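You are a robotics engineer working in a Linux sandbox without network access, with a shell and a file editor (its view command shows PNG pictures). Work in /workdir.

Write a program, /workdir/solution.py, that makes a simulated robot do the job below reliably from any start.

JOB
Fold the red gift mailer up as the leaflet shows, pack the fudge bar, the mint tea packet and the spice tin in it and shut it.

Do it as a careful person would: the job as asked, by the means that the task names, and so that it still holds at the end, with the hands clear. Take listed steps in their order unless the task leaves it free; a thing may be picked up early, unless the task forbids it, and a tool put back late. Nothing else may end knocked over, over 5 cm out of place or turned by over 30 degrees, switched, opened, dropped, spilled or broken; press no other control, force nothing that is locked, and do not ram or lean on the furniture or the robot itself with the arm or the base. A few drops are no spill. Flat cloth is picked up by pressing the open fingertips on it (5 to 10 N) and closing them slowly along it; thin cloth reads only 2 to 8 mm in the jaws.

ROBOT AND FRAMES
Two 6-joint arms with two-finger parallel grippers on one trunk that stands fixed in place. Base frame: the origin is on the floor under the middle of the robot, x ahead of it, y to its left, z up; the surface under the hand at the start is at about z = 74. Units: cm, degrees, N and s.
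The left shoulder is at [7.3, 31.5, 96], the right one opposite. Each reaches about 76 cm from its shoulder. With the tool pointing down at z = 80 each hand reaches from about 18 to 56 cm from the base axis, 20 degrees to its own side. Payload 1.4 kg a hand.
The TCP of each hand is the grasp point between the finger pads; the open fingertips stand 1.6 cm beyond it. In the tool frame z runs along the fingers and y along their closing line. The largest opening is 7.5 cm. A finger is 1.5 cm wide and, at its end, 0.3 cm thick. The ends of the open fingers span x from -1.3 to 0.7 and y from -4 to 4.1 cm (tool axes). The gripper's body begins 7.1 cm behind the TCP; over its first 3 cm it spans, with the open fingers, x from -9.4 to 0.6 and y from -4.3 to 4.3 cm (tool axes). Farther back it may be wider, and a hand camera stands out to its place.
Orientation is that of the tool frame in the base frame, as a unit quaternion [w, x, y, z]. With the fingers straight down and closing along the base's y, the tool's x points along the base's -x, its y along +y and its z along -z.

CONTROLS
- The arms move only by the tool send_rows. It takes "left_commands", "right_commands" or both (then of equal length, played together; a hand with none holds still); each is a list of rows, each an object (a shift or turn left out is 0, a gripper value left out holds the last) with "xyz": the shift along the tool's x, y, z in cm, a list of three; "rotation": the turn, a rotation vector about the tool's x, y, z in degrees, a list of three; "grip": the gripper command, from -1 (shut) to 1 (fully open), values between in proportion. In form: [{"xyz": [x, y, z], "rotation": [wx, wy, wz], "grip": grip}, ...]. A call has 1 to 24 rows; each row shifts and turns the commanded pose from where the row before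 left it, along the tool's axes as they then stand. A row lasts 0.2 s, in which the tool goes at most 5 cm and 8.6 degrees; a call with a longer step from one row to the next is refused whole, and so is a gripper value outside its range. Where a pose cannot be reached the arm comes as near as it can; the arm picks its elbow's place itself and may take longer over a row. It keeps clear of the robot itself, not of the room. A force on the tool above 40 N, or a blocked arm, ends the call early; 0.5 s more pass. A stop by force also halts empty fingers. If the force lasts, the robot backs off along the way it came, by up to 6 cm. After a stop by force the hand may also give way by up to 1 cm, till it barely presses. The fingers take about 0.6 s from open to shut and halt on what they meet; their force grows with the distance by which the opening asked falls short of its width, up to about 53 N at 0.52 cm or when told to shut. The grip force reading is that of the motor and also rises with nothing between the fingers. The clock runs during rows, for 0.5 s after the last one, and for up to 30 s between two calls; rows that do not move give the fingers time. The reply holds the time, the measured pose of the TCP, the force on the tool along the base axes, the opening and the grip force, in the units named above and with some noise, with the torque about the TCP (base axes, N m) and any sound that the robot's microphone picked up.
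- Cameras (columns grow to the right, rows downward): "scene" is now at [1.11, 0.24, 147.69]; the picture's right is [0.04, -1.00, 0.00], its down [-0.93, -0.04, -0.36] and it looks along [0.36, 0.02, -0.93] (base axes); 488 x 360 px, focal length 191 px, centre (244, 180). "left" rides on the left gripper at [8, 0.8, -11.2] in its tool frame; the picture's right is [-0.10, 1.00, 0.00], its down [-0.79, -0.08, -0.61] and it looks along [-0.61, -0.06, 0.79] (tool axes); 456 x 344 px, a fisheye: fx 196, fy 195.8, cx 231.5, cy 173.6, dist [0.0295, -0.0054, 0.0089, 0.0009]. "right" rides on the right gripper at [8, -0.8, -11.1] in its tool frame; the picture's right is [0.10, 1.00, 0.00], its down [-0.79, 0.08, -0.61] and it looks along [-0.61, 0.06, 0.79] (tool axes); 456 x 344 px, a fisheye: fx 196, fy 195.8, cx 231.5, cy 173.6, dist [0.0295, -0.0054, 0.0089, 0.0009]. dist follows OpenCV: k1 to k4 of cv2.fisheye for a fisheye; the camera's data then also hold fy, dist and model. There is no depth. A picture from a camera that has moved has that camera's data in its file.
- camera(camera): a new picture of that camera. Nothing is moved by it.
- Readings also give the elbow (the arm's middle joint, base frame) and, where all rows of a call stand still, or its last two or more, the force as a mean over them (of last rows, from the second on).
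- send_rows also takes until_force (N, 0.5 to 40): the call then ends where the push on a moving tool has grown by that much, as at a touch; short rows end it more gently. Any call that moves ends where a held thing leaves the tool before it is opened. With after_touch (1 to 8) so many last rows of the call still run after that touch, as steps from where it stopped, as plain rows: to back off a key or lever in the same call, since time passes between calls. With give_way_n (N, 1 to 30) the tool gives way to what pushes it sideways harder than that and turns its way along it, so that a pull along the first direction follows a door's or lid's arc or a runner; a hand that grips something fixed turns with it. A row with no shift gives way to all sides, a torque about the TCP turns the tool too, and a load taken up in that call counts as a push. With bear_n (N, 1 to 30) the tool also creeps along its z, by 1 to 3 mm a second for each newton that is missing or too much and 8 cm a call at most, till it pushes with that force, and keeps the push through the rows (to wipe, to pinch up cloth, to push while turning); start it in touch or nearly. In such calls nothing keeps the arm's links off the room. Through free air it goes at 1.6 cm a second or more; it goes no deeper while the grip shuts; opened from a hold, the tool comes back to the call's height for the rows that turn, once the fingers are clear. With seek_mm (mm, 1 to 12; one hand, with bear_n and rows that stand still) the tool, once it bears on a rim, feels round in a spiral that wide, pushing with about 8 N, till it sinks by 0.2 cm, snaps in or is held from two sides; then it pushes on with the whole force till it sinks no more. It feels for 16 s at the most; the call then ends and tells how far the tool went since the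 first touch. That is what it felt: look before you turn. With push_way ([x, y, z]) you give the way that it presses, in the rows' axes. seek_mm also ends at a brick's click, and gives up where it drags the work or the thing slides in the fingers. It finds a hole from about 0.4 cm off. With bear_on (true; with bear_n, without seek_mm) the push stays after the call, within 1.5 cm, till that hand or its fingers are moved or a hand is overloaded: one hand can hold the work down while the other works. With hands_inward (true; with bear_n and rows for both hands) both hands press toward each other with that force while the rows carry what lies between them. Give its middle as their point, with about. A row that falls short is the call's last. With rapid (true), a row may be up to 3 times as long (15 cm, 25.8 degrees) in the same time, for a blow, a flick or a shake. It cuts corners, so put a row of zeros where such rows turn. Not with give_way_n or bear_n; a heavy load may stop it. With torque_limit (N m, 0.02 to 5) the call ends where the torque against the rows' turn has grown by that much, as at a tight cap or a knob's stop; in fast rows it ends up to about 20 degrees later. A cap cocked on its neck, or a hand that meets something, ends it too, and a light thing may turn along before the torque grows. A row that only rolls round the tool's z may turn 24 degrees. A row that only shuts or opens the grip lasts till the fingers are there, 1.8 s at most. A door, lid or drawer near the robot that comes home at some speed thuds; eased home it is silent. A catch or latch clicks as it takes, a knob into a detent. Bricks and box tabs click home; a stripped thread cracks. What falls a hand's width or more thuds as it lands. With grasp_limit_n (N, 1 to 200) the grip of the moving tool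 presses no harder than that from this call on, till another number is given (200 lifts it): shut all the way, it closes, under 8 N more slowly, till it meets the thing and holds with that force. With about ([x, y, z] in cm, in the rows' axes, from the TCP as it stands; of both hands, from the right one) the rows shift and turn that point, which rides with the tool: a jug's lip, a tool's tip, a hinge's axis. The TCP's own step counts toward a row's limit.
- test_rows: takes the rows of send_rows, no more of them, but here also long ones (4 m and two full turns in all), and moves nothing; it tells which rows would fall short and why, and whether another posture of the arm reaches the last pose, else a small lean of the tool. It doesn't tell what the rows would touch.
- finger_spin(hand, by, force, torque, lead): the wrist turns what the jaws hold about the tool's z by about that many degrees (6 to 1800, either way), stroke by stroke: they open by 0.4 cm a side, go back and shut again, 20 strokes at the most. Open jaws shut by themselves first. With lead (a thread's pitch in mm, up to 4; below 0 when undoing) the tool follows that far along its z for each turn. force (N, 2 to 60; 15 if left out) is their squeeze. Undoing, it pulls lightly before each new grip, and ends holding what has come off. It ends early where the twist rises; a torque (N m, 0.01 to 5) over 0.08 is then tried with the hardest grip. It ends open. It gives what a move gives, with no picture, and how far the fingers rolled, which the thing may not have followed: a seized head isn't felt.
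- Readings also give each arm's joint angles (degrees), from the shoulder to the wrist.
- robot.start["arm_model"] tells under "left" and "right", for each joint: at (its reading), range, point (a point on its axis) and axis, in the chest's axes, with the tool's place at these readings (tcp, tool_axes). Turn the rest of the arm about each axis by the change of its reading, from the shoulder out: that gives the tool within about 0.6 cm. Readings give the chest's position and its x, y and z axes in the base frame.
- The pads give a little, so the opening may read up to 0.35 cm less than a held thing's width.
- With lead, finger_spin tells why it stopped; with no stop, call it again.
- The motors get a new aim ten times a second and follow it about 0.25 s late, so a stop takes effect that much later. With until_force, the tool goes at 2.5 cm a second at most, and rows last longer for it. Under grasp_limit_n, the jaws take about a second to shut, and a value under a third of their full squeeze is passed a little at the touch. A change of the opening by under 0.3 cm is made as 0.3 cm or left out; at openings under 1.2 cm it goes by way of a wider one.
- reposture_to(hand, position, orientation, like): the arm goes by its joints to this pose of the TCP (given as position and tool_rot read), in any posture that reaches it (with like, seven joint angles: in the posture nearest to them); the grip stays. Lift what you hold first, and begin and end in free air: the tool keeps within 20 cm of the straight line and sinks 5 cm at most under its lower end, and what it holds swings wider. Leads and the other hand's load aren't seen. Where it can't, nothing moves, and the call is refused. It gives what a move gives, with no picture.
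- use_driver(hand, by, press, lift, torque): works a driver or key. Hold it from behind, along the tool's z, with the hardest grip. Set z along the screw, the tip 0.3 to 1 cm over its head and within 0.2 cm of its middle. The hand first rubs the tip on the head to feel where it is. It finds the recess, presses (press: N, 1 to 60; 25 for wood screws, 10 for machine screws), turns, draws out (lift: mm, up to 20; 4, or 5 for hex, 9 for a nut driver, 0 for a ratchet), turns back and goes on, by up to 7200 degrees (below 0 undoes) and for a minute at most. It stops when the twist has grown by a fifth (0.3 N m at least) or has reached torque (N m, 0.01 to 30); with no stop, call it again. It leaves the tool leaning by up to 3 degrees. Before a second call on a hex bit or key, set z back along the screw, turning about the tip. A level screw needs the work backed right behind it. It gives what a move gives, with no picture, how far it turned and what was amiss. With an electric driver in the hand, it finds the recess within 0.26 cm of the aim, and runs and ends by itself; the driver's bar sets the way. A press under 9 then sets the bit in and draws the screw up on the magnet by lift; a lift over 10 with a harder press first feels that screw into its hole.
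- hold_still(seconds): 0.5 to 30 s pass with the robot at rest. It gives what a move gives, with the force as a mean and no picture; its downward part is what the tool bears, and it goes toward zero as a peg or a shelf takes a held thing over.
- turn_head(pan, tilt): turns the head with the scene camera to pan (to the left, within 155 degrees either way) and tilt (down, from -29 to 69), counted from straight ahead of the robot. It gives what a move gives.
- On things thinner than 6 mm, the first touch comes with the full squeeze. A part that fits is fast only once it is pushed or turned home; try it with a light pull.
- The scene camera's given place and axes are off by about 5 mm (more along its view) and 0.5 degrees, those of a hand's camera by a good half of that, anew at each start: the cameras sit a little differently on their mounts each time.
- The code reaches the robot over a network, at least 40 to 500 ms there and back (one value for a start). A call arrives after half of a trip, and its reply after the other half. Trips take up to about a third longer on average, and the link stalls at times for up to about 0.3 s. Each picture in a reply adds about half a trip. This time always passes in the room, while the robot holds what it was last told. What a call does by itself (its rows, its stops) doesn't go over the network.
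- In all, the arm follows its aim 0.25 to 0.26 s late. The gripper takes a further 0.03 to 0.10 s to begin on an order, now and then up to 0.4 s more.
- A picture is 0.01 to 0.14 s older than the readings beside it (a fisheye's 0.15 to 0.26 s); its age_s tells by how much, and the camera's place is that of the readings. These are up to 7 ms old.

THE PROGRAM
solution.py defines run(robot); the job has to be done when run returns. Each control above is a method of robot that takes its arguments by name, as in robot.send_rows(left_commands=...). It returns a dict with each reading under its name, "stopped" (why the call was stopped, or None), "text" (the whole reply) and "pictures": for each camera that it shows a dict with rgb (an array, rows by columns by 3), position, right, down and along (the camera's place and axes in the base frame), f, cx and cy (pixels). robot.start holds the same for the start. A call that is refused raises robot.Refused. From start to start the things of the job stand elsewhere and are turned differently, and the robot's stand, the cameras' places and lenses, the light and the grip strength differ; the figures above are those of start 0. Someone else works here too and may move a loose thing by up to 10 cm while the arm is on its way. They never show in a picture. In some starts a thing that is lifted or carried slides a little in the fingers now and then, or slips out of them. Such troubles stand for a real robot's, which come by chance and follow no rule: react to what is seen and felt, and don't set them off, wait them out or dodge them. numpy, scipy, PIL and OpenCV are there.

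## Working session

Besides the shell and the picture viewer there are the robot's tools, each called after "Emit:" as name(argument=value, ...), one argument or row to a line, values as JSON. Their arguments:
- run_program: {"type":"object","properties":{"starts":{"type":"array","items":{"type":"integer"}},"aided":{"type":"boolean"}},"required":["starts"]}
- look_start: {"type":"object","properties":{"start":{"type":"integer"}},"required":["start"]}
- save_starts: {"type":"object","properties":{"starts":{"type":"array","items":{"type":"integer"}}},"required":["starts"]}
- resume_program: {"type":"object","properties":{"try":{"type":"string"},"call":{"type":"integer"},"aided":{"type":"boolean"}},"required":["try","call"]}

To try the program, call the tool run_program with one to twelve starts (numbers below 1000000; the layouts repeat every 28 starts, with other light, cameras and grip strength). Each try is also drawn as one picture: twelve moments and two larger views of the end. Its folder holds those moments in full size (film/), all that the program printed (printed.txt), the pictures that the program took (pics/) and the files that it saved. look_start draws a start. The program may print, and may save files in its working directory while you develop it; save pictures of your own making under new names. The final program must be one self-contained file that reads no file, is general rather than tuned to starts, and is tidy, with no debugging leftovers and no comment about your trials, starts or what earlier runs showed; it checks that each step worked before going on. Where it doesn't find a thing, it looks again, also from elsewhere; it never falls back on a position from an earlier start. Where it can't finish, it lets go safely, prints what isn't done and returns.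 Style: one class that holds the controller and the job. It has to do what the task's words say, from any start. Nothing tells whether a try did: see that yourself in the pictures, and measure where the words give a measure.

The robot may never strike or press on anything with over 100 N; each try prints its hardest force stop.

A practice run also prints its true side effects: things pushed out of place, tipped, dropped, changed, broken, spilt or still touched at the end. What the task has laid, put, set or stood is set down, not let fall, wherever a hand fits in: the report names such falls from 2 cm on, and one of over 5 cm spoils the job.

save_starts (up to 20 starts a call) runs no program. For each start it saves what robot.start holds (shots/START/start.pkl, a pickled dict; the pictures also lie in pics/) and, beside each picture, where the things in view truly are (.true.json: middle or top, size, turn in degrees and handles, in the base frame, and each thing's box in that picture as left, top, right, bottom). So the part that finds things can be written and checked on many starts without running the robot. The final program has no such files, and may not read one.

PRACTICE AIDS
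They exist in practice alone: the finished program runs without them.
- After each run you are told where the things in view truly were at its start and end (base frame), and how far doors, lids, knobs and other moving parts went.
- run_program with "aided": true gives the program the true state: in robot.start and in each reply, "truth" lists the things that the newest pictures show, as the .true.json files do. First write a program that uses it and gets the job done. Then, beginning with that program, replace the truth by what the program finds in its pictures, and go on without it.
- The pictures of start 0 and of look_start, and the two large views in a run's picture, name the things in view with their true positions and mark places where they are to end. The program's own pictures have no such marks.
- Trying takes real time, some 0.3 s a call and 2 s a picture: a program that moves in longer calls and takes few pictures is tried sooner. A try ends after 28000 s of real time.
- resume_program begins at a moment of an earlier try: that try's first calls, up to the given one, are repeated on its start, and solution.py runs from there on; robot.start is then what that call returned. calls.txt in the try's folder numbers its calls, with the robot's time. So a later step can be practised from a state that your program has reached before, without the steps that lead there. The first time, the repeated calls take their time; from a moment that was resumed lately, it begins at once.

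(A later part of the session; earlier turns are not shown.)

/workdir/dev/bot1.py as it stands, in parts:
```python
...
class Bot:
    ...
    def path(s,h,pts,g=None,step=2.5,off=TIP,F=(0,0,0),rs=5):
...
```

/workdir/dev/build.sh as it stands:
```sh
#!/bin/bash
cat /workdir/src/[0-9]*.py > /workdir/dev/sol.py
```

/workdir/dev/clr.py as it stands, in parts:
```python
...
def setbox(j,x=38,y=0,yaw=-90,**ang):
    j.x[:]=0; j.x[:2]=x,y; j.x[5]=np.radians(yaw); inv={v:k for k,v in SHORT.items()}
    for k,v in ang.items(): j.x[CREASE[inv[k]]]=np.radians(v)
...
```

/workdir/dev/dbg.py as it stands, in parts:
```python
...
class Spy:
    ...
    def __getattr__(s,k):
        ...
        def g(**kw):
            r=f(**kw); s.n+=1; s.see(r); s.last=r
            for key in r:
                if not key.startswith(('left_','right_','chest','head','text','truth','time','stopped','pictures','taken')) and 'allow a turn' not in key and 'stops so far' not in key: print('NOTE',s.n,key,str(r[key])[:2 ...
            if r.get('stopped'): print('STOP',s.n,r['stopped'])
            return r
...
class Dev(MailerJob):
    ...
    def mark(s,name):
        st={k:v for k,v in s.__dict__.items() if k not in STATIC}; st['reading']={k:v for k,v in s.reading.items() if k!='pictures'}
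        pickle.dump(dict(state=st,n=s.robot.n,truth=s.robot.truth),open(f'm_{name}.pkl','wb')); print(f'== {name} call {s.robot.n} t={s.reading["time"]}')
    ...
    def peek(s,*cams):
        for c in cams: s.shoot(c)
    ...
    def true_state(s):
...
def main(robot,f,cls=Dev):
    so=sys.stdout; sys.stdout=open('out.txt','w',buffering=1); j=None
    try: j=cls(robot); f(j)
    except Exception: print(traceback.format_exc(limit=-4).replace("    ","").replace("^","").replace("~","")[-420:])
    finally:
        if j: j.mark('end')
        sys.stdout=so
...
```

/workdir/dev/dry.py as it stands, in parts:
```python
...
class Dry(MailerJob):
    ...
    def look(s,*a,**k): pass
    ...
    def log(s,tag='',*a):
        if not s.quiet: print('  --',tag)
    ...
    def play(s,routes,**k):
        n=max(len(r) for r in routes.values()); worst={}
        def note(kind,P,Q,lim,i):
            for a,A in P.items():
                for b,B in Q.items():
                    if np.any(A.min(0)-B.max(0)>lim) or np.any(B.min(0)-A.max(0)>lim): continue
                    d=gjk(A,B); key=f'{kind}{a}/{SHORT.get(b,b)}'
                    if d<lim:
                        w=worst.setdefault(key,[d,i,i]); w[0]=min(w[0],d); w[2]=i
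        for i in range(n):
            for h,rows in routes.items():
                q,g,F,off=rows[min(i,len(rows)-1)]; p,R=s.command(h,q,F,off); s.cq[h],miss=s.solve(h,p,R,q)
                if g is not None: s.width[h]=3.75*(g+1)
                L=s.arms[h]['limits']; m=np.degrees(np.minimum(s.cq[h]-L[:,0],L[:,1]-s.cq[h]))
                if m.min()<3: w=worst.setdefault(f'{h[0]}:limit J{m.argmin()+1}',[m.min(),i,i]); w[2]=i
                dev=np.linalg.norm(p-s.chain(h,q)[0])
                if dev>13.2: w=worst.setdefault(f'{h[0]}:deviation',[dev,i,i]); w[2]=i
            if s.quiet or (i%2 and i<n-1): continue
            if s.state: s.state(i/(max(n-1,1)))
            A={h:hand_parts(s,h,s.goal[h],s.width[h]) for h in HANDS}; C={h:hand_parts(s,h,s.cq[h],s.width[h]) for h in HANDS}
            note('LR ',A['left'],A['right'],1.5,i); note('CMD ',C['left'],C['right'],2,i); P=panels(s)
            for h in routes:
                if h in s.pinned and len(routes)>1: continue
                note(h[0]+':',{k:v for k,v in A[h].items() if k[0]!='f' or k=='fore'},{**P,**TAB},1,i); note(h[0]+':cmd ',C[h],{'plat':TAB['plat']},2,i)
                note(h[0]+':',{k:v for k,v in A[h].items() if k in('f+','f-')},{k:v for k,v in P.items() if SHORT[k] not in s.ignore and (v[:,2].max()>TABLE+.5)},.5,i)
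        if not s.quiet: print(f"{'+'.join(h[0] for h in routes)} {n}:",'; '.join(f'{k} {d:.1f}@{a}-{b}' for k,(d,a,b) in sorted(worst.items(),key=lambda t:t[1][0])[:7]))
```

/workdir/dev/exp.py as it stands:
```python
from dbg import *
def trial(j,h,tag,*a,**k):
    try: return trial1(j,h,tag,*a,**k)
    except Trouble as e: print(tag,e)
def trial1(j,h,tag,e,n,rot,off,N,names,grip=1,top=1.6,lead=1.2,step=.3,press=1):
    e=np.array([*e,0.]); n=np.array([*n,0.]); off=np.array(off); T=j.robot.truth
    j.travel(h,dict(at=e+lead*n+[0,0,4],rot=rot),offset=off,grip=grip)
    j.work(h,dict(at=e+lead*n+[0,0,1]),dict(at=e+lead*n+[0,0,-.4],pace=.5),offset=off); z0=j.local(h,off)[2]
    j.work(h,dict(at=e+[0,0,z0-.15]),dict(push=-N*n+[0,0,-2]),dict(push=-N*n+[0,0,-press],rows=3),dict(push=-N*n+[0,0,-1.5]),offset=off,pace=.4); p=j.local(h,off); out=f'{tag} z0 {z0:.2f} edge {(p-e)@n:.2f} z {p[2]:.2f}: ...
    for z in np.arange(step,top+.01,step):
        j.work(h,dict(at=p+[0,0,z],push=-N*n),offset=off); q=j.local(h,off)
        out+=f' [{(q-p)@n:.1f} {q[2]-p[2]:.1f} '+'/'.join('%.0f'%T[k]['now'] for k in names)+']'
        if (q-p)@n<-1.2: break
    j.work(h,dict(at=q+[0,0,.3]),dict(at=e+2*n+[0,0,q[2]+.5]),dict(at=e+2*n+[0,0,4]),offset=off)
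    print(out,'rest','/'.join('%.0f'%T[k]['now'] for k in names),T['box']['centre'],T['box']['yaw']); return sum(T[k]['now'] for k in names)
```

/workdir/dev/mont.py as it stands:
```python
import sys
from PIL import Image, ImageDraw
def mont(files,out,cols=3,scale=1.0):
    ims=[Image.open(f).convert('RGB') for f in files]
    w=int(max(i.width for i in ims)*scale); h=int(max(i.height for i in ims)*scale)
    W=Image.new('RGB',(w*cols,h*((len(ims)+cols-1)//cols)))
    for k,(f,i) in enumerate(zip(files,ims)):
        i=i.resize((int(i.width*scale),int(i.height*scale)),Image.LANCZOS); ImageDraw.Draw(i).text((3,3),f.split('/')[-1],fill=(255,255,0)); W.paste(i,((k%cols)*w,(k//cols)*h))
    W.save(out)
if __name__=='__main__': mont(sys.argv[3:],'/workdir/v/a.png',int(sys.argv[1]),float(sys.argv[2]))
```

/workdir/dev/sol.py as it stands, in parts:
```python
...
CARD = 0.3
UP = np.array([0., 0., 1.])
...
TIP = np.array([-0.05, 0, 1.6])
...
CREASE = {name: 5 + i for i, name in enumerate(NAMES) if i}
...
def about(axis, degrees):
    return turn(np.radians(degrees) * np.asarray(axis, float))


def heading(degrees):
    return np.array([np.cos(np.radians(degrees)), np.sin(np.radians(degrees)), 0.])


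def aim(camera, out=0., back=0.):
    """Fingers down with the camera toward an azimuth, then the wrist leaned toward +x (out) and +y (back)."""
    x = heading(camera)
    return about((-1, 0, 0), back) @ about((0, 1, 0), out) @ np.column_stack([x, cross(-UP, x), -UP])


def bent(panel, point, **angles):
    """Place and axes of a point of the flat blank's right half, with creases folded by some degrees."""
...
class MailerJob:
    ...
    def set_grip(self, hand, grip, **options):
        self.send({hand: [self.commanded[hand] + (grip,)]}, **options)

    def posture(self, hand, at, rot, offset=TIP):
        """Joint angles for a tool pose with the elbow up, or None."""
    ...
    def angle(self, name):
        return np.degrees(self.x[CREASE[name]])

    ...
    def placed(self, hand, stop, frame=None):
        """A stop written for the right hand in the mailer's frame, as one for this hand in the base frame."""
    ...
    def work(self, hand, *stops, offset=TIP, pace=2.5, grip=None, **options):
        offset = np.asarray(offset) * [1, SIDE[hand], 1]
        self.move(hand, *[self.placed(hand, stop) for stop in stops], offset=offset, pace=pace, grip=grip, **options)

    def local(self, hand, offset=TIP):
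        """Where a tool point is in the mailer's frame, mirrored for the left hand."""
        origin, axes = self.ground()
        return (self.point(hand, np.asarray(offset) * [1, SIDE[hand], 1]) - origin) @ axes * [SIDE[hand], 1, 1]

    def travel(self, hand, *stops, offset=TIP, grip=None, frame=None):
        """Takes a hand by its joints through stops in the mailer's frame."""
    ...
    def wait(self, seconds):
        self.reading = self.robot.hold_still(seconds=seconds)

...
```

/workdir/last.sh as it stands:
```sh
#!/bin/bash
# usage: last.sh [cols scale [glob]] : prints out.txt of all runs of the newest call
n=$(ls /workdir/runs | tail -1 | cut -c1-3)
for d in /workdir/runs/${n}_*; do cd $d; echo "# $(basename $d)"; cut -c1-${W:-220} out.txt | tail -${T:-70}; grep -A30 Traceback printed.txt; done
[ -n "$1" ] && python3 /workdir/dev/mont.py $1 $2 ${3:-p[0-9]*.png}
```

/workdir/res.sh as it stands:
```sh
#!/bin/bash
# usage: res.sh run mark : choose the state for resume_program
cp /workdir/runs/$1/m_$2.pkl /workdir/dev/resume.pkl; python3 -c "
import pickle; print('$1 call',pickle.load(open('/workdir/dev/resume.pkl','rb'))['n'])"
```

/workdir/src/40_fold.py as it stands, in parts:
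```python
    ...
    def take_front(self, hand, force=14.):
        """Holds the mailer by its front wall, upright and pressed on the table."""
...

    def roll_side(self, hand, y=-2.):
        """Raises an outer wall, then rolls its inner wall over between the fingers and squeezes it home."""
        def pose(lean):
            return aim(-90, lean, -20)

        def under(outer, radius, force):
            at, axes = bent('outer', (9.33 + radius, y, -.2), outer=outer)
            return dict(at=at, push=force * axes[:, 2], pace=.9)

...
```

```bash
cd /workdir; python3 - <<'E'
p='src/40_fold.py'; s=open(p).read()
old=s[s.index("    def roll_side("):]
new='''    def straighten_back(self, hand):
        """Pushes the back wall upright again, where its crease's friction keeps it."""
        def stop(angle, force=0.):
            return dict(at=bent('back', (7.3, 10.6, -.9), back=angle)[0], rot=about(UP, 22) @ aim(-90, 58), push=(0, -force, 0), pace=1)

        behind = stop(self.angle('back') - 14)
        self.travel(hand, dict(behind, at=behind['at'] + [9, 1, 1.5]), grip=-1)
        self.work(hand, dict(behind, pace=2), stop(95, 2.))
        self.log('straight', hand)
        self.work(hand, behind, dict(at=behind['at'] + [9, 1, 1.5]))

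    def roll_side(self, hand, y=-2.):
        """Raises an outer wall, then rolls its inner wall over between the fingers and squeezes it home."""
        def under(outer, radius):
            at, axes = bent('outer', (9.33 + radius, y, -.2), outer=outer)
            return dict(at=at, push=14 / radius * axes[:, 2], pace=.9)

        def over(roll, radius, lean, width=None):
            way, face = heading(90 + roll)[[0, 2, 1]], heading(roll)[[0, 2, 1]]
            at = np.array([9.33, y, 7.45]) + .68 * heading(90 + .35 * roll)[[0, 2, 1]] + radius * way + CARD / 2 * face
            width = width or (9.55 - at[0]) / np.cos(np.radians(lean))
            return dict(at=at, rot=aim(-90, lean, -20), pad=np.array([0, width / 2, 1.6]), pace=.7,
                        push=-face * [np.interp(roll, (30, 90), (1.5, 0)), 0, 2.5])

        self.travel(hand, dict(at=(27, y, 4), rot=aim(-90, 55, -20)), grip=-1)
        self.work(hand, dict(at=(26, y, .6), pace=1), dict(at=(20.5, y, .6), pace=.8))
        self.log('under', hand)
        self.work(hand, *[under(*stage) for stage in ((12, 9.8), (25, 8.5), (38, 6.5), (50, 6), (62, 6), (75, 6), (87, 6.5))])
        self.log('up', hand)
        last = TIP
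        for stage in ((25, 1, 54, 2), (35, 3.5, 52, 4.8), (60, 4.3, 42, 6.2), (90, 4.5, 28), (120, 4.5, 14), (150, 4.5, 4), (170, 4.5, 0)):
            stop = over(*stage)
            self.work(hand, stop, offset=last)
            last = stop['pad']
            self.log(f"{stage[0]} {self.reading[hand + '_gripper_width']}", hand, last)
        self.work(hand, dict(at=(9, y, 2.2), pace=.5))
        self.set_grip(hand, -1, grasp_limit_n=20)
        self.log(f"shut {self.reading[hand + '_gripper_width']}", hand)
'''
s=s.replace(old,new)
open(p,'w').write(s)
E
bash dev/build.sh; cat > dev/d1.py <<'E'
from dry import *
for x in (37.1,39.5):
  j=Dry(); setbox(j,x,1.5,-91,front=87,back=79,lid=0,rbe=96,rfe=95); j.ignore=('front',);j.quiet=True;j.take_front('left');j.quiet=False; j.ignore=(); j.straighten_back('right')
setbox(j,37.1,1.5,-91,front=87,back=90,lid=0,rbe=96,rfe=95);j.roll_side('right')
E
cd dev; python3 d1.py; cd ..;  cat > solution.py <<'E'
import sys; sys.path.insert(0,'/workdir/dev')
from exp import *
def job(j):
    j.straighten_back('right'); j.look(); j.mark('h')
    j.roll_side('right'); j.look(); j.mark('i')
def run(robot): main(robot,job)
E
./res.sh 046_start12 h
```

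```text
046_start12 call 137Traceback (most recent call last):
  File "/workdir/dev/d1.py", line 3, in <module>
    j=Dry(); setbox(j,x,1.5,-91,front=87,back=79,lid=0,rbe=96,rfe=95); j.ignore=('front',);j.quiet=True;j.take_front('left');j.quiet=False; j.ignore=(); j.straighten_back('right')
                                                                                                                                                         ~~~~~~~~~~~~~~~~~^^^^^^^^^
  File "/workdir/dev/sol.py", line 925, in straighten_back
    self.travel(hand, dict(behind, at=behind['at'] + [9, 1, 1.5]), grip=-1)
    ~~~~~~~~~~~^^^^^^^^^^^^^^^^^^^^^^^^^^^^^^^^^^^^^^^^^^^^^^^^^^^^^^^^^^^^
  File "/workdir/dev/sol.py", line 669, in travel
    raise Trouble(f"the {hand} hand cannot reach {np.round(stop['at']).tolist()}")
sol.Trouble: the right hand cannot reach [47.0, -15.0, 80.0]
```

```bash
cd /workdir/dev; cat > d2.py <<'E'
from dry import *
j=Dry(); setbox(j,39,0,-90)
for at in ((7.3,8,5),(16,9,6.5)):
  for lean in (40,50,58,70):
    o=''
    for yaw in (-10,0,10,22,35):
        s=j.placed('right',dict(at=at,rot=about(UP,yaw)@aim(-90,lean))); q=j.posture('right',s['at'],s['rot'])
        o+=f' {yaw}:'+('--' if q is None else ','.join('%.0f'%a for a in np.degrees(q)[2:]))
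    print(at,lean,o)
print(np.degrees(j.arms['right']['limits']))
E
python3 d2.py
```

```text
(7.3, 8, 5) 40  -10:91,24,54,30 0:79,37,51,18 10:65,52,50,5 22:41,73,50,-9 35:--
(7.3, 8, 5) 50  -10:96,13,44,31 0:82,31,41,17 10:65,51,40,2 22:32,80,41,-14 35:--
(7.3, 8, 5) 58  -10:100,3,37,33 0:84,26,33,17 10:64,51,32,-1 22:-- 35:--
(7.3, 8, 5) 70  -10:104,-17,26,41 0:87,15,21,20 10:59,55,20,-7 22:-- 35:--
(16, 9, 6.5) 40  -10:87,37,51,16 0:75,50,50,4 10:60,65,50,-8 22:35,85,52,-21 35:--
(16, 9, 6.5) 50  -10:90,31,41,14 0:75,50,40,0 10:56,69,41,-14 22:-- 35:--
(16, 9, 6.5) 58  -10:91,27,33,14 0:73,51,32,-3 10:50,76,34,-19 22:-- 35:--
(16, 9, 6.5) 70  -10:93,18,21,15 0:68,56,20,-11 10:-- 22:-- 35:--
[[-148.  173.]
 [ -88.  118.]
 [   2.  175.]
 [ -88.   88.]
 [   2.  178.]
 [-118.  118.]]
```

```bash
cd /workdir; python3 - <<'E'
p='src/40_fold.py'; s=open(p).read()
old=s[s.index("        def stop(angle, force=0.):"):s.index("    def roll_side(")]
new='''        rot, behind = about(UP, 8) @ aim(-90, 60), bent('back', (0, 19.5, -2), back=self.angle('back'))[0][1]
        self.travel(hand, dict(at=(17, behind, 6), rot=rot), grip=-1)
        self.work(hand, dict(at=(7.3, behind, 4.5), pace=2), dict(at=(7.3, 6.2, 4.5), push=(0, -2, 0), pace=.7))
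        self.log('straight', hand)
        self.work(hand, dict(at=(7.3, 8.3, 4.5)), dict(at=(17, 8.3, 6)))

'''
s=s.replace(old,new)
open(p,'w').write(s)
E
bash dev/build.sh; cd dev; python3 d1.py
```

```text
r 10: 
r+l 12: r:rail/rw 0.0@6-11; r:f+/rw 0.0@8-11; r:f+/rbe 0.0@8-11; r:f-/rbe 0.0@10-11; r:f-/back 0.0@8-11; r:f+/back 0.0@8-11
  -- straight
r+l 6: r:f+/rw 0.0@0-0; r:f-/rbe 0.0@0-0; r:rail/rw 0.0@0-2; r:f-/back 0.0@0-0; r:f+/back 0.0@0-0; r:f+/rbe 0.0@0-0
r 11: 
r+l 12: r:f-/back 0.0@8-11; r:rail/rw 0.0@6-11; r:f+/rw 0.0@8-11; r:f-/rbe 0.0@10-11; r:f+/rbe 0.0@8-11; r:f+/back 0.0@8-11
  -- straight
r+l 6: r:f-/rbe 0.0@0-0; r:rail/rw 0.0@0-2; r:f+/back 0.0@0-0; r:f+/rbe 0.0@0-0; r:f-/back 0.0@0-0; r:f+/rw 0.0@0-0
r 6: 
r+l 11: 
  -- under
r+l 17: 
  -- up
r+l 5: 
  -- 25 7.5
r+l 5: 
  -- 35 7.5
r+l 4: r:rail/rw 0.2@2-3
  -- 60 7.5
r+l 4: r:rail/rw 0.0@0-3; r:f-/rw 0.3@2-3
  -- 90 7.5
r+l 4: r:rail/rw 0.2@0-3; r:f-/rw 0.4@0-0; r:j5/flap 0.8@3-3
  -- 120 7.5
r+l 4: r:j5/flap 0.6@0-3; r:rail/rw 0.9@0-0
  -- 150 7.5
r+l 3: r:j5/flap 0.7@0-2
  -- 170 7.5
r+l 3: r:f+/rfe 0.3@0-2; r:f+/rbe 0.5@2-2; r:j5/flap 0.7@0-2
  -- shut 7.5
```

```bash
cd /workdir; sed -i 's/def roll_side(self, hand, y=-2.)/def roll_side(self, hand, y=-2.7)/; s/rot=aim(-90, lean, -20)/rot=aim(-90, lean, -23)/' src/40_fold.py; bash dev/build.sh; cd dev; sed -i "s/note(h\[0\]+':cmd ',C\[h\],{'plat':TAB\['plat'\]},2,i)/note(h[0]+':cmd ',C[h],{'plat':TAB['plat']},3.5,i)/; s/C\['right'\],2,i)/C['right'],3,i)/" dry.py; python3 d1.py | tail -22
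```

```text
r+l 6: r:f-/rbe 0.0@0-0; r:rail/rw 0.0@0-2; r:f+/back 0.0@0-0; r:f+/rbe 0.0@0-0; r:f-/back 0.0@0-0; r:f+/rw 0.0@0-0
r 6: 
r+l 11: 
  -- under
r+l 17: 
  -- up
r+l 5: 
  -- 25 7.5
r+l 5: 
  -- 35 7.5
r+l 4: r:rail/rw 0.8@3-3
  -- 60 7.5
r+l 4: r:rail/rw 0.7@0-2
  -- 90 7.5
r+l 4: r:cmd cam/plat 3.1@0-3
  -- 120 7.5
r+l 4: r:cmd cam/plat 3.1@0-3
  -- 150 7.5
r+l 3: r:f+/front 0.2@0-2; r:f-/rfe 0.5@2-2; r:cmd cam/plat 3.1@0-2
  -- 170 7.5
r+l 3: r:f+/front 0.0@0-2; r:f+/rfe 0.3@0-2; r:cmd cam/plat 3.0@0-2
  -- shut 7.5
```

```bash
cd /workdir; sed -i 's/def roll_side(self, hand, y=-2.7)/def roll_side(self, hand, y=-2.3)/; s/rot=aim(-90, lean, -23)/rot=aim(-90, lean, -21)/' src/40_fold.py; bash dev/build.sh
```

```text
(no output)
```

Emit:
resume_program(
  try="046_start12",
  call=137,
  aided=true,
)

```text
start 12: the program ran to its end; ended at 377 s after 17 calls; force stops 0; side effects: treats front is still touched; treats right side is still touched; treats right inner is still touched; picture: runs/047_start12/film.png
truly, at the start (base frame, cm): red gift mailer middle [42.2, 1.8, 74.1], turned -96.0 degrees; fudge bar middle [56.1, 19.9, 74.9], turned 15.0 degrees; red gift mailer inside top [42.6, 1.8, 74.3], turned -96.0 degrees; mint tea packet middle [46.1, 33.8, 74.9], turned 78.0 degrees; spice tin middle [44.4, -36.0, 74.9], turned -123.0 degrees; red gift mailer right front ear middle [31.9, -8.7, 74.1], turned to -0.0 degrees (shut 90.0, open 0.0); red gift mailer right wall top middle [40.5, -15.1, 74.1], turned to 0.0 degrees (shut 90.0, open 0.0); red gift mailer right outer wall middle [40.9, -11.1, 74.1], turned to -0.0 degrees (shut 90.0, open 0.0); red gift mailer right inner wall middle [40.1, -19.0, 74.1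], turned to 0.0 degrees (shut 90.0, open 0.0); red gift mailer front wall middle [33.0, 2.8, 74.1], turned to -0.0 degrees (shut 90.0, open 0.0); red gift mailer right back ear middle [50.1, -10.6, 74.1], turned to 0.0 degrees (shut 90.0, open 0.0); red gift mailer back wall middle [51.5, 0.8, 74.1], turned to -0.0 degrees (shut 90.0, open 0.0); red gift mailer left front ear middle [34.3, 14.2, 74.1], turned to -0.0 degrees (shut 90.0, open 0.0); red gift mailer right lid wing middle [59.4, -11.0, 74.1], turned to 0.0 degrees (shut 90.0, open 0.0); red gift mailer left outer wall middle [43.6, 14.7, 74.1], turned to -0.0 degrees (shut 90.0, open 0.0); red gift mailer lid middle [60.6, -0.1, 74.1], turned to -0.0 degrees (shut 90.0, open 0.0)
truly, at the end (base frame, cm): red gift mailer middle [37.3, 2.0, 74.1], turned -90.0 degrees; fudge bar middle [56.2, 19.9, 74.9], turned 15.0 degrees; red gift mailer inside top [37.7, 2.0, 74.3], turned -90.0 degrees; spice tin middle [44.4, -36.0, 74.9], turned -123.0 degrees; red gift mailer right front ear middle [34.0, -7.0, 77.8], turned to 89.6 degrees (shut 90.0, open 0.0); red gift mailer right outer wall middle [37.2, -7.3, 77.8], turned to 90.0 degrees (shut 90.0, open 0.0); red gift mailer right inner wall middle [37.3, -6.7, 78.1], turned to 110.7 degrees (shut 90.0, open 0.0); red gift mailer right wall top middle [37.2, -7.0, 81.6], turned to 69.3 degrees (shut 90.0, open 0.0); red gift mailer front wall middle [31.5, 2.0, 77.8], turned to 87.5 degrees (shut 90.0, open 0.0); red gift mailer right back ear middle [40.9, -7.0, 78.0], turned to 89.9 degrees (shut 90.0, open 0.0); red gift mailer left front ear middle [31.4, 13.5, 77.7], turned to -1.0 degrees (shut 90.0, open 0.0); red gift mailer left outer wall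 middle [37.3, 15.0, 74.2], turned to 0.6 degrees (shut 90.0, open 0.0); red gift mailer back wall middle [43.5, 2.0, 77.8], turned to 81.3 degrees (shut 90.0, open 0.0); red gift mailer right lid wing middle [44.7, -8.9, 86.8], turned to 4.4 degrees (shut 90.0, open 0.0); red gift mailer left wall top middle [37.3, 19.0, 74.2], turned to 0.1 degrees (shut 90.0, open 0.0); red gift mailer left back ear middle [44.7, 13.2, 77.4], turned to -29.0 degrees (shut 90.0, open 0.0)
truly, parts that move: red gift mailer right front ear turns from 90 (shut) to 0 (open) degrees: -0 at the start, -1.1 to 161.7 on the way, 89.6 at the end; red gift mailer right wall top turns from 90 (shut) to 0 (open) degrees: 0 at the start, -7.7 to 72.8 on the way, 69.3 at the end; red gift mailer right outer wall turns from 90 (shut) to 0 (open) degrees: -0 at the start, -0 to 90.5 on the way, 90 at the end; red gift mailer right inner wall turns from 90 (shut) to 0 (open) degrees: 0 at the start, -3.1 to 110.7 on the way, 110.7 at the end; red gift mailer front wall turns from 90 (shut) to 0 (open) degrees: -0 at the start, -0 to 92.4 on the way, 87.5 at the end; red gift mailer right back ear turns from 90 (shut) to 0 (open) degrees: 0 at the start, -60.2 to 162.6 on the way, 89.9 at the end; red gift mailer back wall turns from 90 (shut) to 0 (open) degrees: -0 at the start, -0 to 157.3 on the way, 81.3 at the end; red gift mailer left front ear turns from 90 (shut) to 0 (open) degrees: -0 at the start, -1.1 to -0 on the way, -1 at the end
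```

```bash
cd /workdir; W=200 ./last.sh
```

```text
# 047_start12
139 straight d 7.3,6.2,4.5 at 7.4,6.2,4.5 F 1,7,-3 | 37.2,1.5,74.2 -91 t1 front=88 back=92 lbe=-29? rfe=95 rbe=96 ri=27
141 look | 37.2,1.5,74.2 -91 t0 front=87 back=92 lbe=-29? rfe=95 rbe=96 ri=27
== h call 141 t=351.3
143 under d 20.5,-2.3,0.6 at 20.6,-2.3,0.5 F 2,3,-4 | 37.1,1.6,74.2 -91 t0 front=88 back=92 lbe=-30 rfe=95 rbe=96? rt=2 ri=31
144 up d 10.0,-2.3,6.6 at 11.0,-1.7,6.1 F 7,3,-5 | 37.3,1.7,74.2 -90 t0 front=88 back=92 lbe=-30? rfe=95 rbe=96 ro=71 rt=-8 ri=-3
145 25 1.96 d 8.9,-2.3,9.1 at 10.9,-1.9,6.8 F 6,1,-9 | 37.5,2.1,74.7 -88 t4 front=92 back=92 lbe=-30? rfe=95 rbe=96 rw=2 ro=70 rt=-7 ri=-2
146 35 4.76 d 7.3,-2.3,11.1 at 8.1,-2.3,9.8 F 2,-0,-2 | 37.3,2.0,74.3 -90 t1 front=88 back=80 lbe=-30? rfe=95 rbe=96 rw=4 ro=90 rt=5 ri=13
147 60 6.22 d 5.4,-2.3,10.4 at 6.4,-2.6,9.6 F 4,-1,-2 | 37.3,2.0,74.2 -90 t0 front=88 back=80 lbe=-30? rfe=97 rbe=96 rw=4 ro=90 rt=21 ri=40
148 90 5.94 d 4.5,-2.3,8.2 at 4.9,-2.5,7.8 F 4,-5,3 | 37.3,2.0,74.2 -90 t0 front=88 back=80 lbe=-30? rfe=97 rbe=96 rw=4 ro=91 rt=58 ri=41
149 120 4.76 d 4.9,-2.3,5.8 at 4.2,-2.3,6.2 F 3,-4,5 | 37.3,2.0,74.2 -90 t0 front=88 back=81 lbe=-30? rfe=95 rbe=100 rw=4 ro=90 rt=65 ri=55
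150 150 3.0 d 6.4,-2.3,4.0 at 5.7,-2.1,4.4 F 4,-5,4 | 37.3,2.0,74.2 -90 t0 front=88 back=81 lid=-2 lbe=-30? rfe=92 rbe=89 rw=4 ro=89 rt=73 ri=80
151 170 1.62 d 7.8,-2.3,3.4 at 7.0,-1.9,4.0 F 5,-4,4 | 37.3,2.0,74.1 -90 t0 front=88 back=81 lid=-2 lbe=-30? rfe=89 rbe=89 rw=4 ro=89 rt=72 ri=99
153 shut 0.9 d 9.0,-2.3,2.2 at 8.1,-1.6,2.6 F -3,-0,5 | 37.3,2.0,74.1 -90 t0 front=88 back=81 lid=-2 lbe=-30? rfe=90 rbe=90 rw=4 ro=90 rt=69 ri=111
154 look | 37.3,2.0,74.1 -90 t0 front=88 back=81 lid=-2 lbe=-30? rfe=90 rbe=90 rw=4 ro=90 rt=69 ri=111
== i call 154 t=376.1
== end call 154 t=376.1
```

```bash
cd /workdir; grep -il "click\|sound\|heard" runs/047_start12/* 2>/dev/null; cat > solution.py <<'E'
import sys; sys.path.insert(0,'/workdir/dev')
from exp import *
def job(j):
    h='right'; rot=aim(-90,0,-21)
    j.work(h,dict(at=j.local(h),push=(0,0,-8))); j.log('down',h); print(j.reading['text'][-700:])
    j.work(h,dict(at=j.local(h)))
    j.set_grip(h,-.5,grasp_limit_n=200); j.wait(1); j.look()
    j.set_grip(h,0); j.wait(1); j.look()
    j.work(h,dict(at=(9,-2.3,11))); j.look(); j.peek('right','left')
def run(robot): main(robot,job)
E
./res.sh 047_start12 i
```

```text
047_start12 call 154
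```

Emit:
resume_program(
  try="047_start12",
  call=154,
  aided=true,
)

```text
start 12: the program ran to its end; ended at 390 s after 12 calls; force stops 0; side effects: treats front is still touched; picture: runs/048_start12/film.png
truly, at the start (base frame, cm): red gift mailer middle [42.2, 1.8, 74.1], turned -96.0 degrees; fudge bar middle [56.1, 19.9, 74.9], turned 15.0 degrees; red gift mailer inside top [42.6, 1.8, 74.3], turned -96.0 degrees; mint tea packet middle [46.1, 33.8, 74.9], turned 78.0 degrees; spice tin middle [44.4, -36.0, 74.9], turned -123.0 degrees; red gift mailer right front ear middle [31.9, -8.7, 74.1], turned to -0.0 degrees (shut 90.0, open 0.0); red gift mailer right wall top middle [40.5, -15.1, 74.1], turned to 0.0 degrees (shut 90.0, open 0.0); red gift mailer right outer wall middle [40.9, -11.1, 74.1], turned to -0.0 degrees (shut 90.0, open 0.0); red gift mailer right inner wall middle [40.1, -19.0, 74.1], turned to 0.0 degrees (shut 90.0, open 0.0); red gift mailer front wall middle [33.0, 2.8, 74.1], turned to -0.0 degrees (shut 90.0, open 0.0); red gift mailer right back ear middle [50.1, -10.6, 74.1], turned to 0.0 degrees (shut 90.0, open 0.0); red gift mailer back wall middle [51.5, 0.8, 74.1], turned to -0.0 degrees (shut 90.0, open 0.0); red gift mailer left front ear middle [34.3, 14.2, 74.1], turned to -0.0 degrees (shut 90.0, open 0.0); red gift mailer right lid wing middle [59.4, -11.0, 74.1], turned to 0.0 degrees (shut 90.0, open 0.0); red gift mailer left outer wall middle [43.6, 14.7, 74.1], turned to -0.0 degrees (shut 90.0, open 0.0); red gift mailer lid middle [60.6, -0.1, 74.1], turned to -0.0 degrees (shut 90.0, open 0.0)
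truly, at the end (base frame, cm): red gift mailer middle [37.3, 2.0, 74.2], turned -90.0 degrees; fudge bar middle [56.2, 19.9, 74.9], turned 15.0 degrees; red gift mailer inside top [37.7, 2.0, 74.3], turned -90.0 degrees; spice tin middle [44.4, -36.0, 74.9], turned -123.0 degrees; red gift mailer front wall middle [31.5, 2.0, 77.8], turned to 87.5 degrees (shut 90.0, open 0.0); red gift mailer right inner wall middle [37.2, -8.7, 82.1], turned to 64.0 degrees (shut 90.0, open 0.0); red gift mailer left front ear middle [31.4, 13.5, 77.7], turned to -1.0 degrees (shut 90.0, open 0.0); red gift mailer right wall top middle [37.2, -11.9, 80.2], turned to 39.0 degrees (shut 90.0, open 0.0); red gift mailer right front ear middle [34.0, -7.0, 77.8], turned to 89.5 degrees (shut 90.0, open 0.0); red gift mailer right outer wall middle [37.2, -9.6, 77.0], turned to 50.9 degrees (shut 90.0, open 0.0); red gift mailer right lid wing middle [44.5, -8.9, 86.8], turned to 4.4 degrees (shut 90.0, open 0.0); red gift mailer right back ear middle [40.9, -7.1, 78.0], turned to 88.3 degrees (shut 90.0, open 0.0); red gift mailer left outer wall middle [37.3, 15.0, 74.2], turned to 0.6 degrees (shut 90.0, open 0.0); red gift mailer back wall middle [43.4, 2.0, 77.8], turned to 81.8 degrees (shut 90.0, open 0.0); red gift mailer lid middle [44.8, 2.0, 86.8], turned to -0.4 degrees (shut 90.0, open 0.0); red gift mailer left back ear middle [44.7, 13.2, 77.5], turned to -29.0 degrees (shut 90.0, open 0.0)
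truly, parts that move: red gift mailer right front ear turns from 90 (shut) to 0 (open) degrees: -0 at the start, -0 to 97 on the way, 89.5 at the end; red gift mailer right wall top turns from 90 (shut) to 0 (open) degrees: 0 at the start, -7.7 to 72.8 on the way, 39 at the end; red gift mailer right outer wall turns from 90 (shut) to 0 (open) degrees: -0 at the start, -0 to 90.5 on the way, 50.9 at the end; red gift mailer right inner wall turns from 90 (shut) to 0 (open) degrees: 0 at the start, -3.1 to 110.7 on the way, 64 at the end; red gift mailer front wall turns from 90 (shut) to 0 (open) degrees: -0 at the start, -0 to 92.4 on the way, 87.5 at the end; red gift mailer right back ear turns from 90 (shut) to 0 (open) degrees: 0 at the start, 0 to 99.6 on the way, 88.3 at the end; red gift mailer back wall turns from 90 (shut) to 0 (open) degrees: -0 at the start, -0 to 92.4 on the way, 81.8 at the end; red gift mailer left front ear turns from 90 (shut) to 0 (open) degrees: -0 at the start, -1.1 to -0 on the way, -1 at the end
```

```bash
cd /workdir; W=200 ./last.sh
```

```text
# 048_start12
155 down d 8.6,-1.9,2.6 at 8.7,-2.0,2.5 F 5,-3,9 | 37.3,2.0,74.1 -90 t0 front=88 back=82 lbe=-30? rfe=90 rbe=90 rw=4 ro=90 rt=70 ri=111
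_width: 0.22
left_finger_force: 54.9
left_joint angles: [36.2, 17.1, 0.0, 136.6, -2.2, 61.2, -49.5]
left_elbow: [13.92, 24.21, 121.19]
right_position: [34.66, -6.13, 78.04]
right_tool_rot: [0.205, 0.01, 0.979, -0.001]
right_wrist_force: [-3.2, -4.6, 9.4]
right_moment: [0.09, -0.19, 0.11]
right_gripper_width: 0.9
right_finger_force: 17.4
right_joint angles: [42.6, 28.4, 0.0, 118.1, 15.9, 106.1, 41.3]
right_elbow: [16.71, -20.08, 119.2]
left joints allow a turn about the tool's z of: [60.0, -180.0]
right joints allow a turn about the tool's z of: [70.0, -170.0]
chest position: [-0.06, 0.01, 96.0]
chest axes: [[1.0, 0.0, 0.0003], [0.0, 1.0, 0.0], [-0.0003, 0.0, 1.0]]
head pan, tilt: [0.1, 60.1]
159 look | 37.3,2.0,74.2 -90 t0 front=88 back=82 lbe=-30? rfe=89 rbe=89 rw=4 ro=90 rt=65 ri=107
162 look | 37.3,2.0,74.2 -90 t0 front=88 back=82 lbe=-30? rfe=89 rbe=89 rw=4 ro=89 rt=62 ri=100
164 look | 37.3,2.0,74.2 -90 t0 front=88 back=82 lbe=-30? rfe=89 rbe=88 rw=4 ro=51 rt=39 ri=64
== end call 166 t=388.2
```

```bash
cd /workdir; cat > solution.py <<'E'
import sys; sys.path.insert(0,'/workdir/dev')
from exp import *
def job(j):
    h='right'; rot=about(UP,8)@aim(-90,60); A=lambda:np.degrees(j.true_state()[CREASE['back']]).round(1)
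    j.travel(h,dict(at=(17,10,6),rot=rot),grip=-1); j.work(h,dict(at=(7.3,10,4.5),pace=2))
    for y in np.arange(7.8,5.5,-.2):
        j.work(h,dict(at=(7.3,y,4.5),pace=.7)); j.log('',h)
        if A()>85: break
    j.work(h,dict(at=(7.3,8.3,4.5)),dict(at=(17,8.3,6)))
    j.look(); j.mark('h')
    j.roll_side('right'); j.look(); j.mark('i'); print(j.reading['text'][:300])
def run(robot): main(robot,job)
E
./res.sh 046_start12 h; sed -i "s/            if r.get('stopped'): print/            for l in r['text'].split(chr(10)):\n                if any(w in l.lower() for w in ('click','sound','thud','heard','crack','snap')): print('SOUND',s.n,l[:160])\n&/" dev/dbg.py
```

```text
046_start12 call 137
```

Emit:
resume_program(
  try="046_start12",
  call=137,
  aided=true,
)

```text
start 12: the program ran to its end; ended at 381 s after 22 calls; force stops 0; side effects: treats front is still touched; treats right side is still touched; treats right inner is still touched; picture: runs/049_start12/film.png
truly, at the start (base frame, cm): red gift mailer middle [42.2, 1.8, 74.1], turned -96.0 degrees; fudge bar middle [56.1, 19.9, 74.9], turned 15.0 degrees; red gift mailer inside top [42.6, 1.8, 74.3], turned -96.0 degrees; mint tea packet middle [46.1, 33.8, 74.9], turned 78.0 degrees; spice tin middle [44.4, -36.0, 74.9], turned -123.0 degrees; red gift mailer right front ear middle [31.9, -8.7, 74.1], turned to -0.0 degrees (shut 90.0, open 0.0); red gift mailer right wall top middle [40.5, -15.1, 74.1], turned to 0.0 degrees (shut 90.0, open 0.0); red gift mailer right outer wall middle [40.9, -11.1, 74.1], turned to -0.0 degrees (shut 90.0, open 0.0); red gift mailer right inner wall middle [40.1, -19.0, 74.1], turned to 0.0 degrees (shut 90.0, open 0.0);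 red gift mailer front wall middle [33.0, 2.8, 74.1], turned to -0.0 degrees (shut 90.0, open 0.0); red gift mailer right back ear middle [50.1, -10.6, 74.1], turned to 0.0 degrees (shut 90.0, open 0.0); red gift mailer back wall middle [51.5, 0.8, 74.1], turned to -0.0 degrees (shut 90.0, open 0.0); red gift mailer left front ear middle [34.3, 14.2, 74.1], turned to -0.0 degrees (shut 90.0, open 0.0); red gift mailer right lid wing middle [59.4, -11.0, 74.1], turned to 0.0 degrees (shut 90.0, open 0.0); red gift mailer left outer wall middle [43.6, 14.7, 74.1], turned to -0.0 degrees (shut 90.0, open 0.0); red gift mailer lid middle [60.6, -0.1, 74.1], turned to -0.0 degrees (shut 90.0, open 0.0)
truly, at the end (base frame, cm): red gift mailer middle [37.2, 1.6, 74.1], turned -91.0 degrees; fudge bar middle [56.2, 19.9, 74.9], turned 15.0 degrees; red gift mailer inside top [37.6, 1.6, 74.3], turned -91.0 degrees; spice tin middle [44.4, -36.0, 74.9], turned -123.0 degrees; red gift mailer right front ear middle [33.7, -7.4, 77.8], turned to 90.0 degrees (shut 90.0, open 0.0); red gift mailer right inner wall middle [37.0, -6.5, 78.5], turned to 128.9 degrees (shut 90.0, open 0.0); red gift mailer right outer wall middle [37.0, -7.7, 77.8], turned to 90.3 degrees (shut 90.0, open 0.0); red gift mailer right wall top middle [37.0, -7.5, 81.7], turned to 37.6 degrees (shut 90.0, open 0.0); red gift mailer front wall middle [31.4, 1.7, 77.8], turned to 87.5 degrees (shut 90.0, open 0.0); red gift mailer right back ear middle [40.4, -7.5, 77.8], turned to 90.0 degrees (shut 90.0, open 0.0); red gift mailer left front ear middle [31.5, 13.2, 77.7], turned to -1.1 degrees (shut 90.0, open 0.0); red gift mailer left outer wall middle [37.4, 14.6, 74.2], turned to 0.0 degrees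 (shut 90.0, open 0.0); red gift mailer back wall middle [43.1, 1.5, 77.8], turned to 86.0 degrees (shut 90.0, open 0.0); red gift mailer right lid wing middle [43.5, -9.4, 86.9], turned to 1.1 degrees (shut 90.0, open 0.0); red gift mailer left back ear middle [44.5, 12.7, 77.6], turned to -29.5 degrees (shut 90.0, open 0.0); red gift mailer lid middle [43.7, 1.5, 86.9], turned to -0.0 degrees (shut 90.0, open 0.0)
truly, parts that move: red gift mailer right front ear turns from 90 (shut) to 0 (open) degrees: -0 at the start, -0 to 94.9 on the way, 90 at the end; red gift mailer right wall top turns from 90 (shut) to 0 (open) degrees: 0 at the start, -0.4 to 37.6 on the way, 37.6 at the end; red gift mailer right outer wall turns from 90 (shut) to 0 (open) degrees: -0 at the start, -0 to 90.5 on the way, 90.3 at the end; red gift mailer right inner wall turns from 90 (shut) to 0 (open) degrees: 0 at the start, 0 to 135.5 on the way, 128.9 at the end; red gift mailer front wall turns from 90 (shut) to 0 (open) degrees: -0 at the start, -0 to 87.5 on the way, 87.5 at the end; red gift mailer right back ear turns from 90 (shut) to 0 (open) degrees: 0 at the start, 0 to 96.1 on the way, 90 at the end; red gift mailer back wall turns from 90 (shut) to 0 (open) degrees: -0 at the start, -0 to 86 on the way, 86 at the end; red gift mailer left front ear turns from 90 (shut) to 0 (open) degrees: -0 at the start, -1.1 to -0 on the way, -1.1 at the end
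```

```bash
cd /workdir; W=200 ./last.sh
```

```text
# 049_start12
140  d 7.3,7.8,4.5 at 7.4,7.8,4.3 F 1,6,-3 | 37.2,1.5,74.2 -91 t0 front=87 back=79 lbe=-29? rfe=95 rbe=96 ri=27
141  d 7.3,7.6,4.5 at 7.4,7.8,4.3 F 0,8,-4 | 37.2,1.5,74.2 -91 t0 front=87 back=79 lbe=-29? rfe=95 rbe=96 ri=27
142  d 7.3,7.4,4.5 at 7.4,7.5,4.3 F 0,8,-4 | 37.2,1.5,74.2 -91 t0 front=87 back=80 lbe=-29? rfe=95 rbe=96 ri=27
143  d 7.3,7.2,4.5 at 7.4,7.4,4.4 F 0,9,-2 | 37.2,1.5,74.2 -91 t0 front=87 back=81 lbe=-29? rfe=95 rbe=96 ri=27
144  d 7.3,7.0,4.5 at 7.5,7.1,4.4 F 0,8,-3 | 37.2,1.5,74.2 -91 t0 front=87 back=82 lbe=-29? rfe=95 rbe=96 ri=27
145  d 7.3,6.8,4.5 at 7.4,7.1,4.4 F 1,7,-4 | 37.2,1.5,74.2 -91 t0 front=87 back=83 lbe=-29? rfe=95 rbe=96 ri=27
146  d 7.3,6.6,4.5 at 7.4,7.0,4.4 F 1,8,-4 | 37.2,1.5,74.2 -91 t0 front=87 back=84 lbe=-29? rfe=95 rbe=96 ri=27
147  d 7.3,6.4,4.5 at 7.4,6.9,4.4 F 1,8,-4 | 37.2,1.5,74.2 -91 t0 front=87 back=86 lbe=-29? rfe=95 rbe=96 ri=27
149 look | 37.2,1.5,74.2 -91 t0 front=87 back=86 lbe=-29? rfe=95 rbe=96 ri=27
== h call 149 t=358.9
151 under d 20.5,-2.3,0.6 at 20.7,-2.2,0.5 F 2,4,-4 | 37.2,1.6,74.2 -91 t0 front=88 back=86 lbe=-30 rfe=95 rbe=96 rt=2 ri=31
152 up d 10.0,-2.3,6.6 at 9.9,-2.2,6.8 F 2,1,-5 | 37.2,1.6,74.2 -91 t0 front=88 back=86 lbe=-30? rfe=95 rbe=96 ro=83 ri=28
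153 25 1.99 d 8.9,-2.3,9.1 at 9.1,-2.4,8.7 F 1,-1,-5 | 37.2,1.6,74.2 -91 t0 front=88 back=86 lbe=-30? rfe=95 rbe=96 ro=89 ri=28
154 35 4.76 d 7.3,-2.3,11.1 at 7.6,-2.5,10.3 F 2,-0,-4 | 37.2,1.6,74.2 -91 t0 front=88 back=86 lbe=-30? rfe=95 rbe=96 ro=90 rt=4 ri=32
155 60 6.16 d 5.4,-2.3,10.4 at 6.0,-2.7,9.7 F 3,0,-3 | 37.2,1.6,74.2 -91 t0 front=88 back=86 lbe=-30? rfe=95 rbe=96 ro=90 rt=14 ri=54
156 90 5.85 d 4.5,-2.3,8.2 at 4.9,-2.6,7.7 F 4,-4,2 | 37.2,1.6,74.2 -91 t0 front=88 back=86 lbe=-30? rfe=95 rbe=96 ro=90 rt=21 ri=82
157 120 4.79 d 4.9,-2.3,5.8 at 4.9,-2.5,5.8 F 4,-4,3 | 37.2,1.6,74.2 -91 t0 front=88 back=86 lbe=-30? rfe=95 rbe=96 ro=90 rt=19 ri=109
158 150 2.91 d 6.4,-2.3,4.0 at 6.0,-2.2,4.1 F 4,-3,2 | 37.2,1.6,74.2 -91 t0 front=88 back=86 lbe=-30? rfe=90 rbe=90 ro=90 rt=17 ri=136
STOP 159 stopped in row 3 (right hand): the held thing left the tool; the commanded pose is now the measured one
utes, **options)

  File "/workdir/dev/dbg.py", line 47, in play
MailerJob.play(s,routes,**kw)

  File "/workdir/dev/sol.py", line 267, in play
self.send(poses, **options)

  File "/workdir/dev/sol.py", line 288, in send
raise Trouble(self.reading['stopped'] or f'{short[0]}: {self.reading[short[0]]}')
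sol.Trouble: stopped in row 3 (right hand): the held thing left the tool; the commanded pose is now the measured one

== end call 159 t=381.2
```

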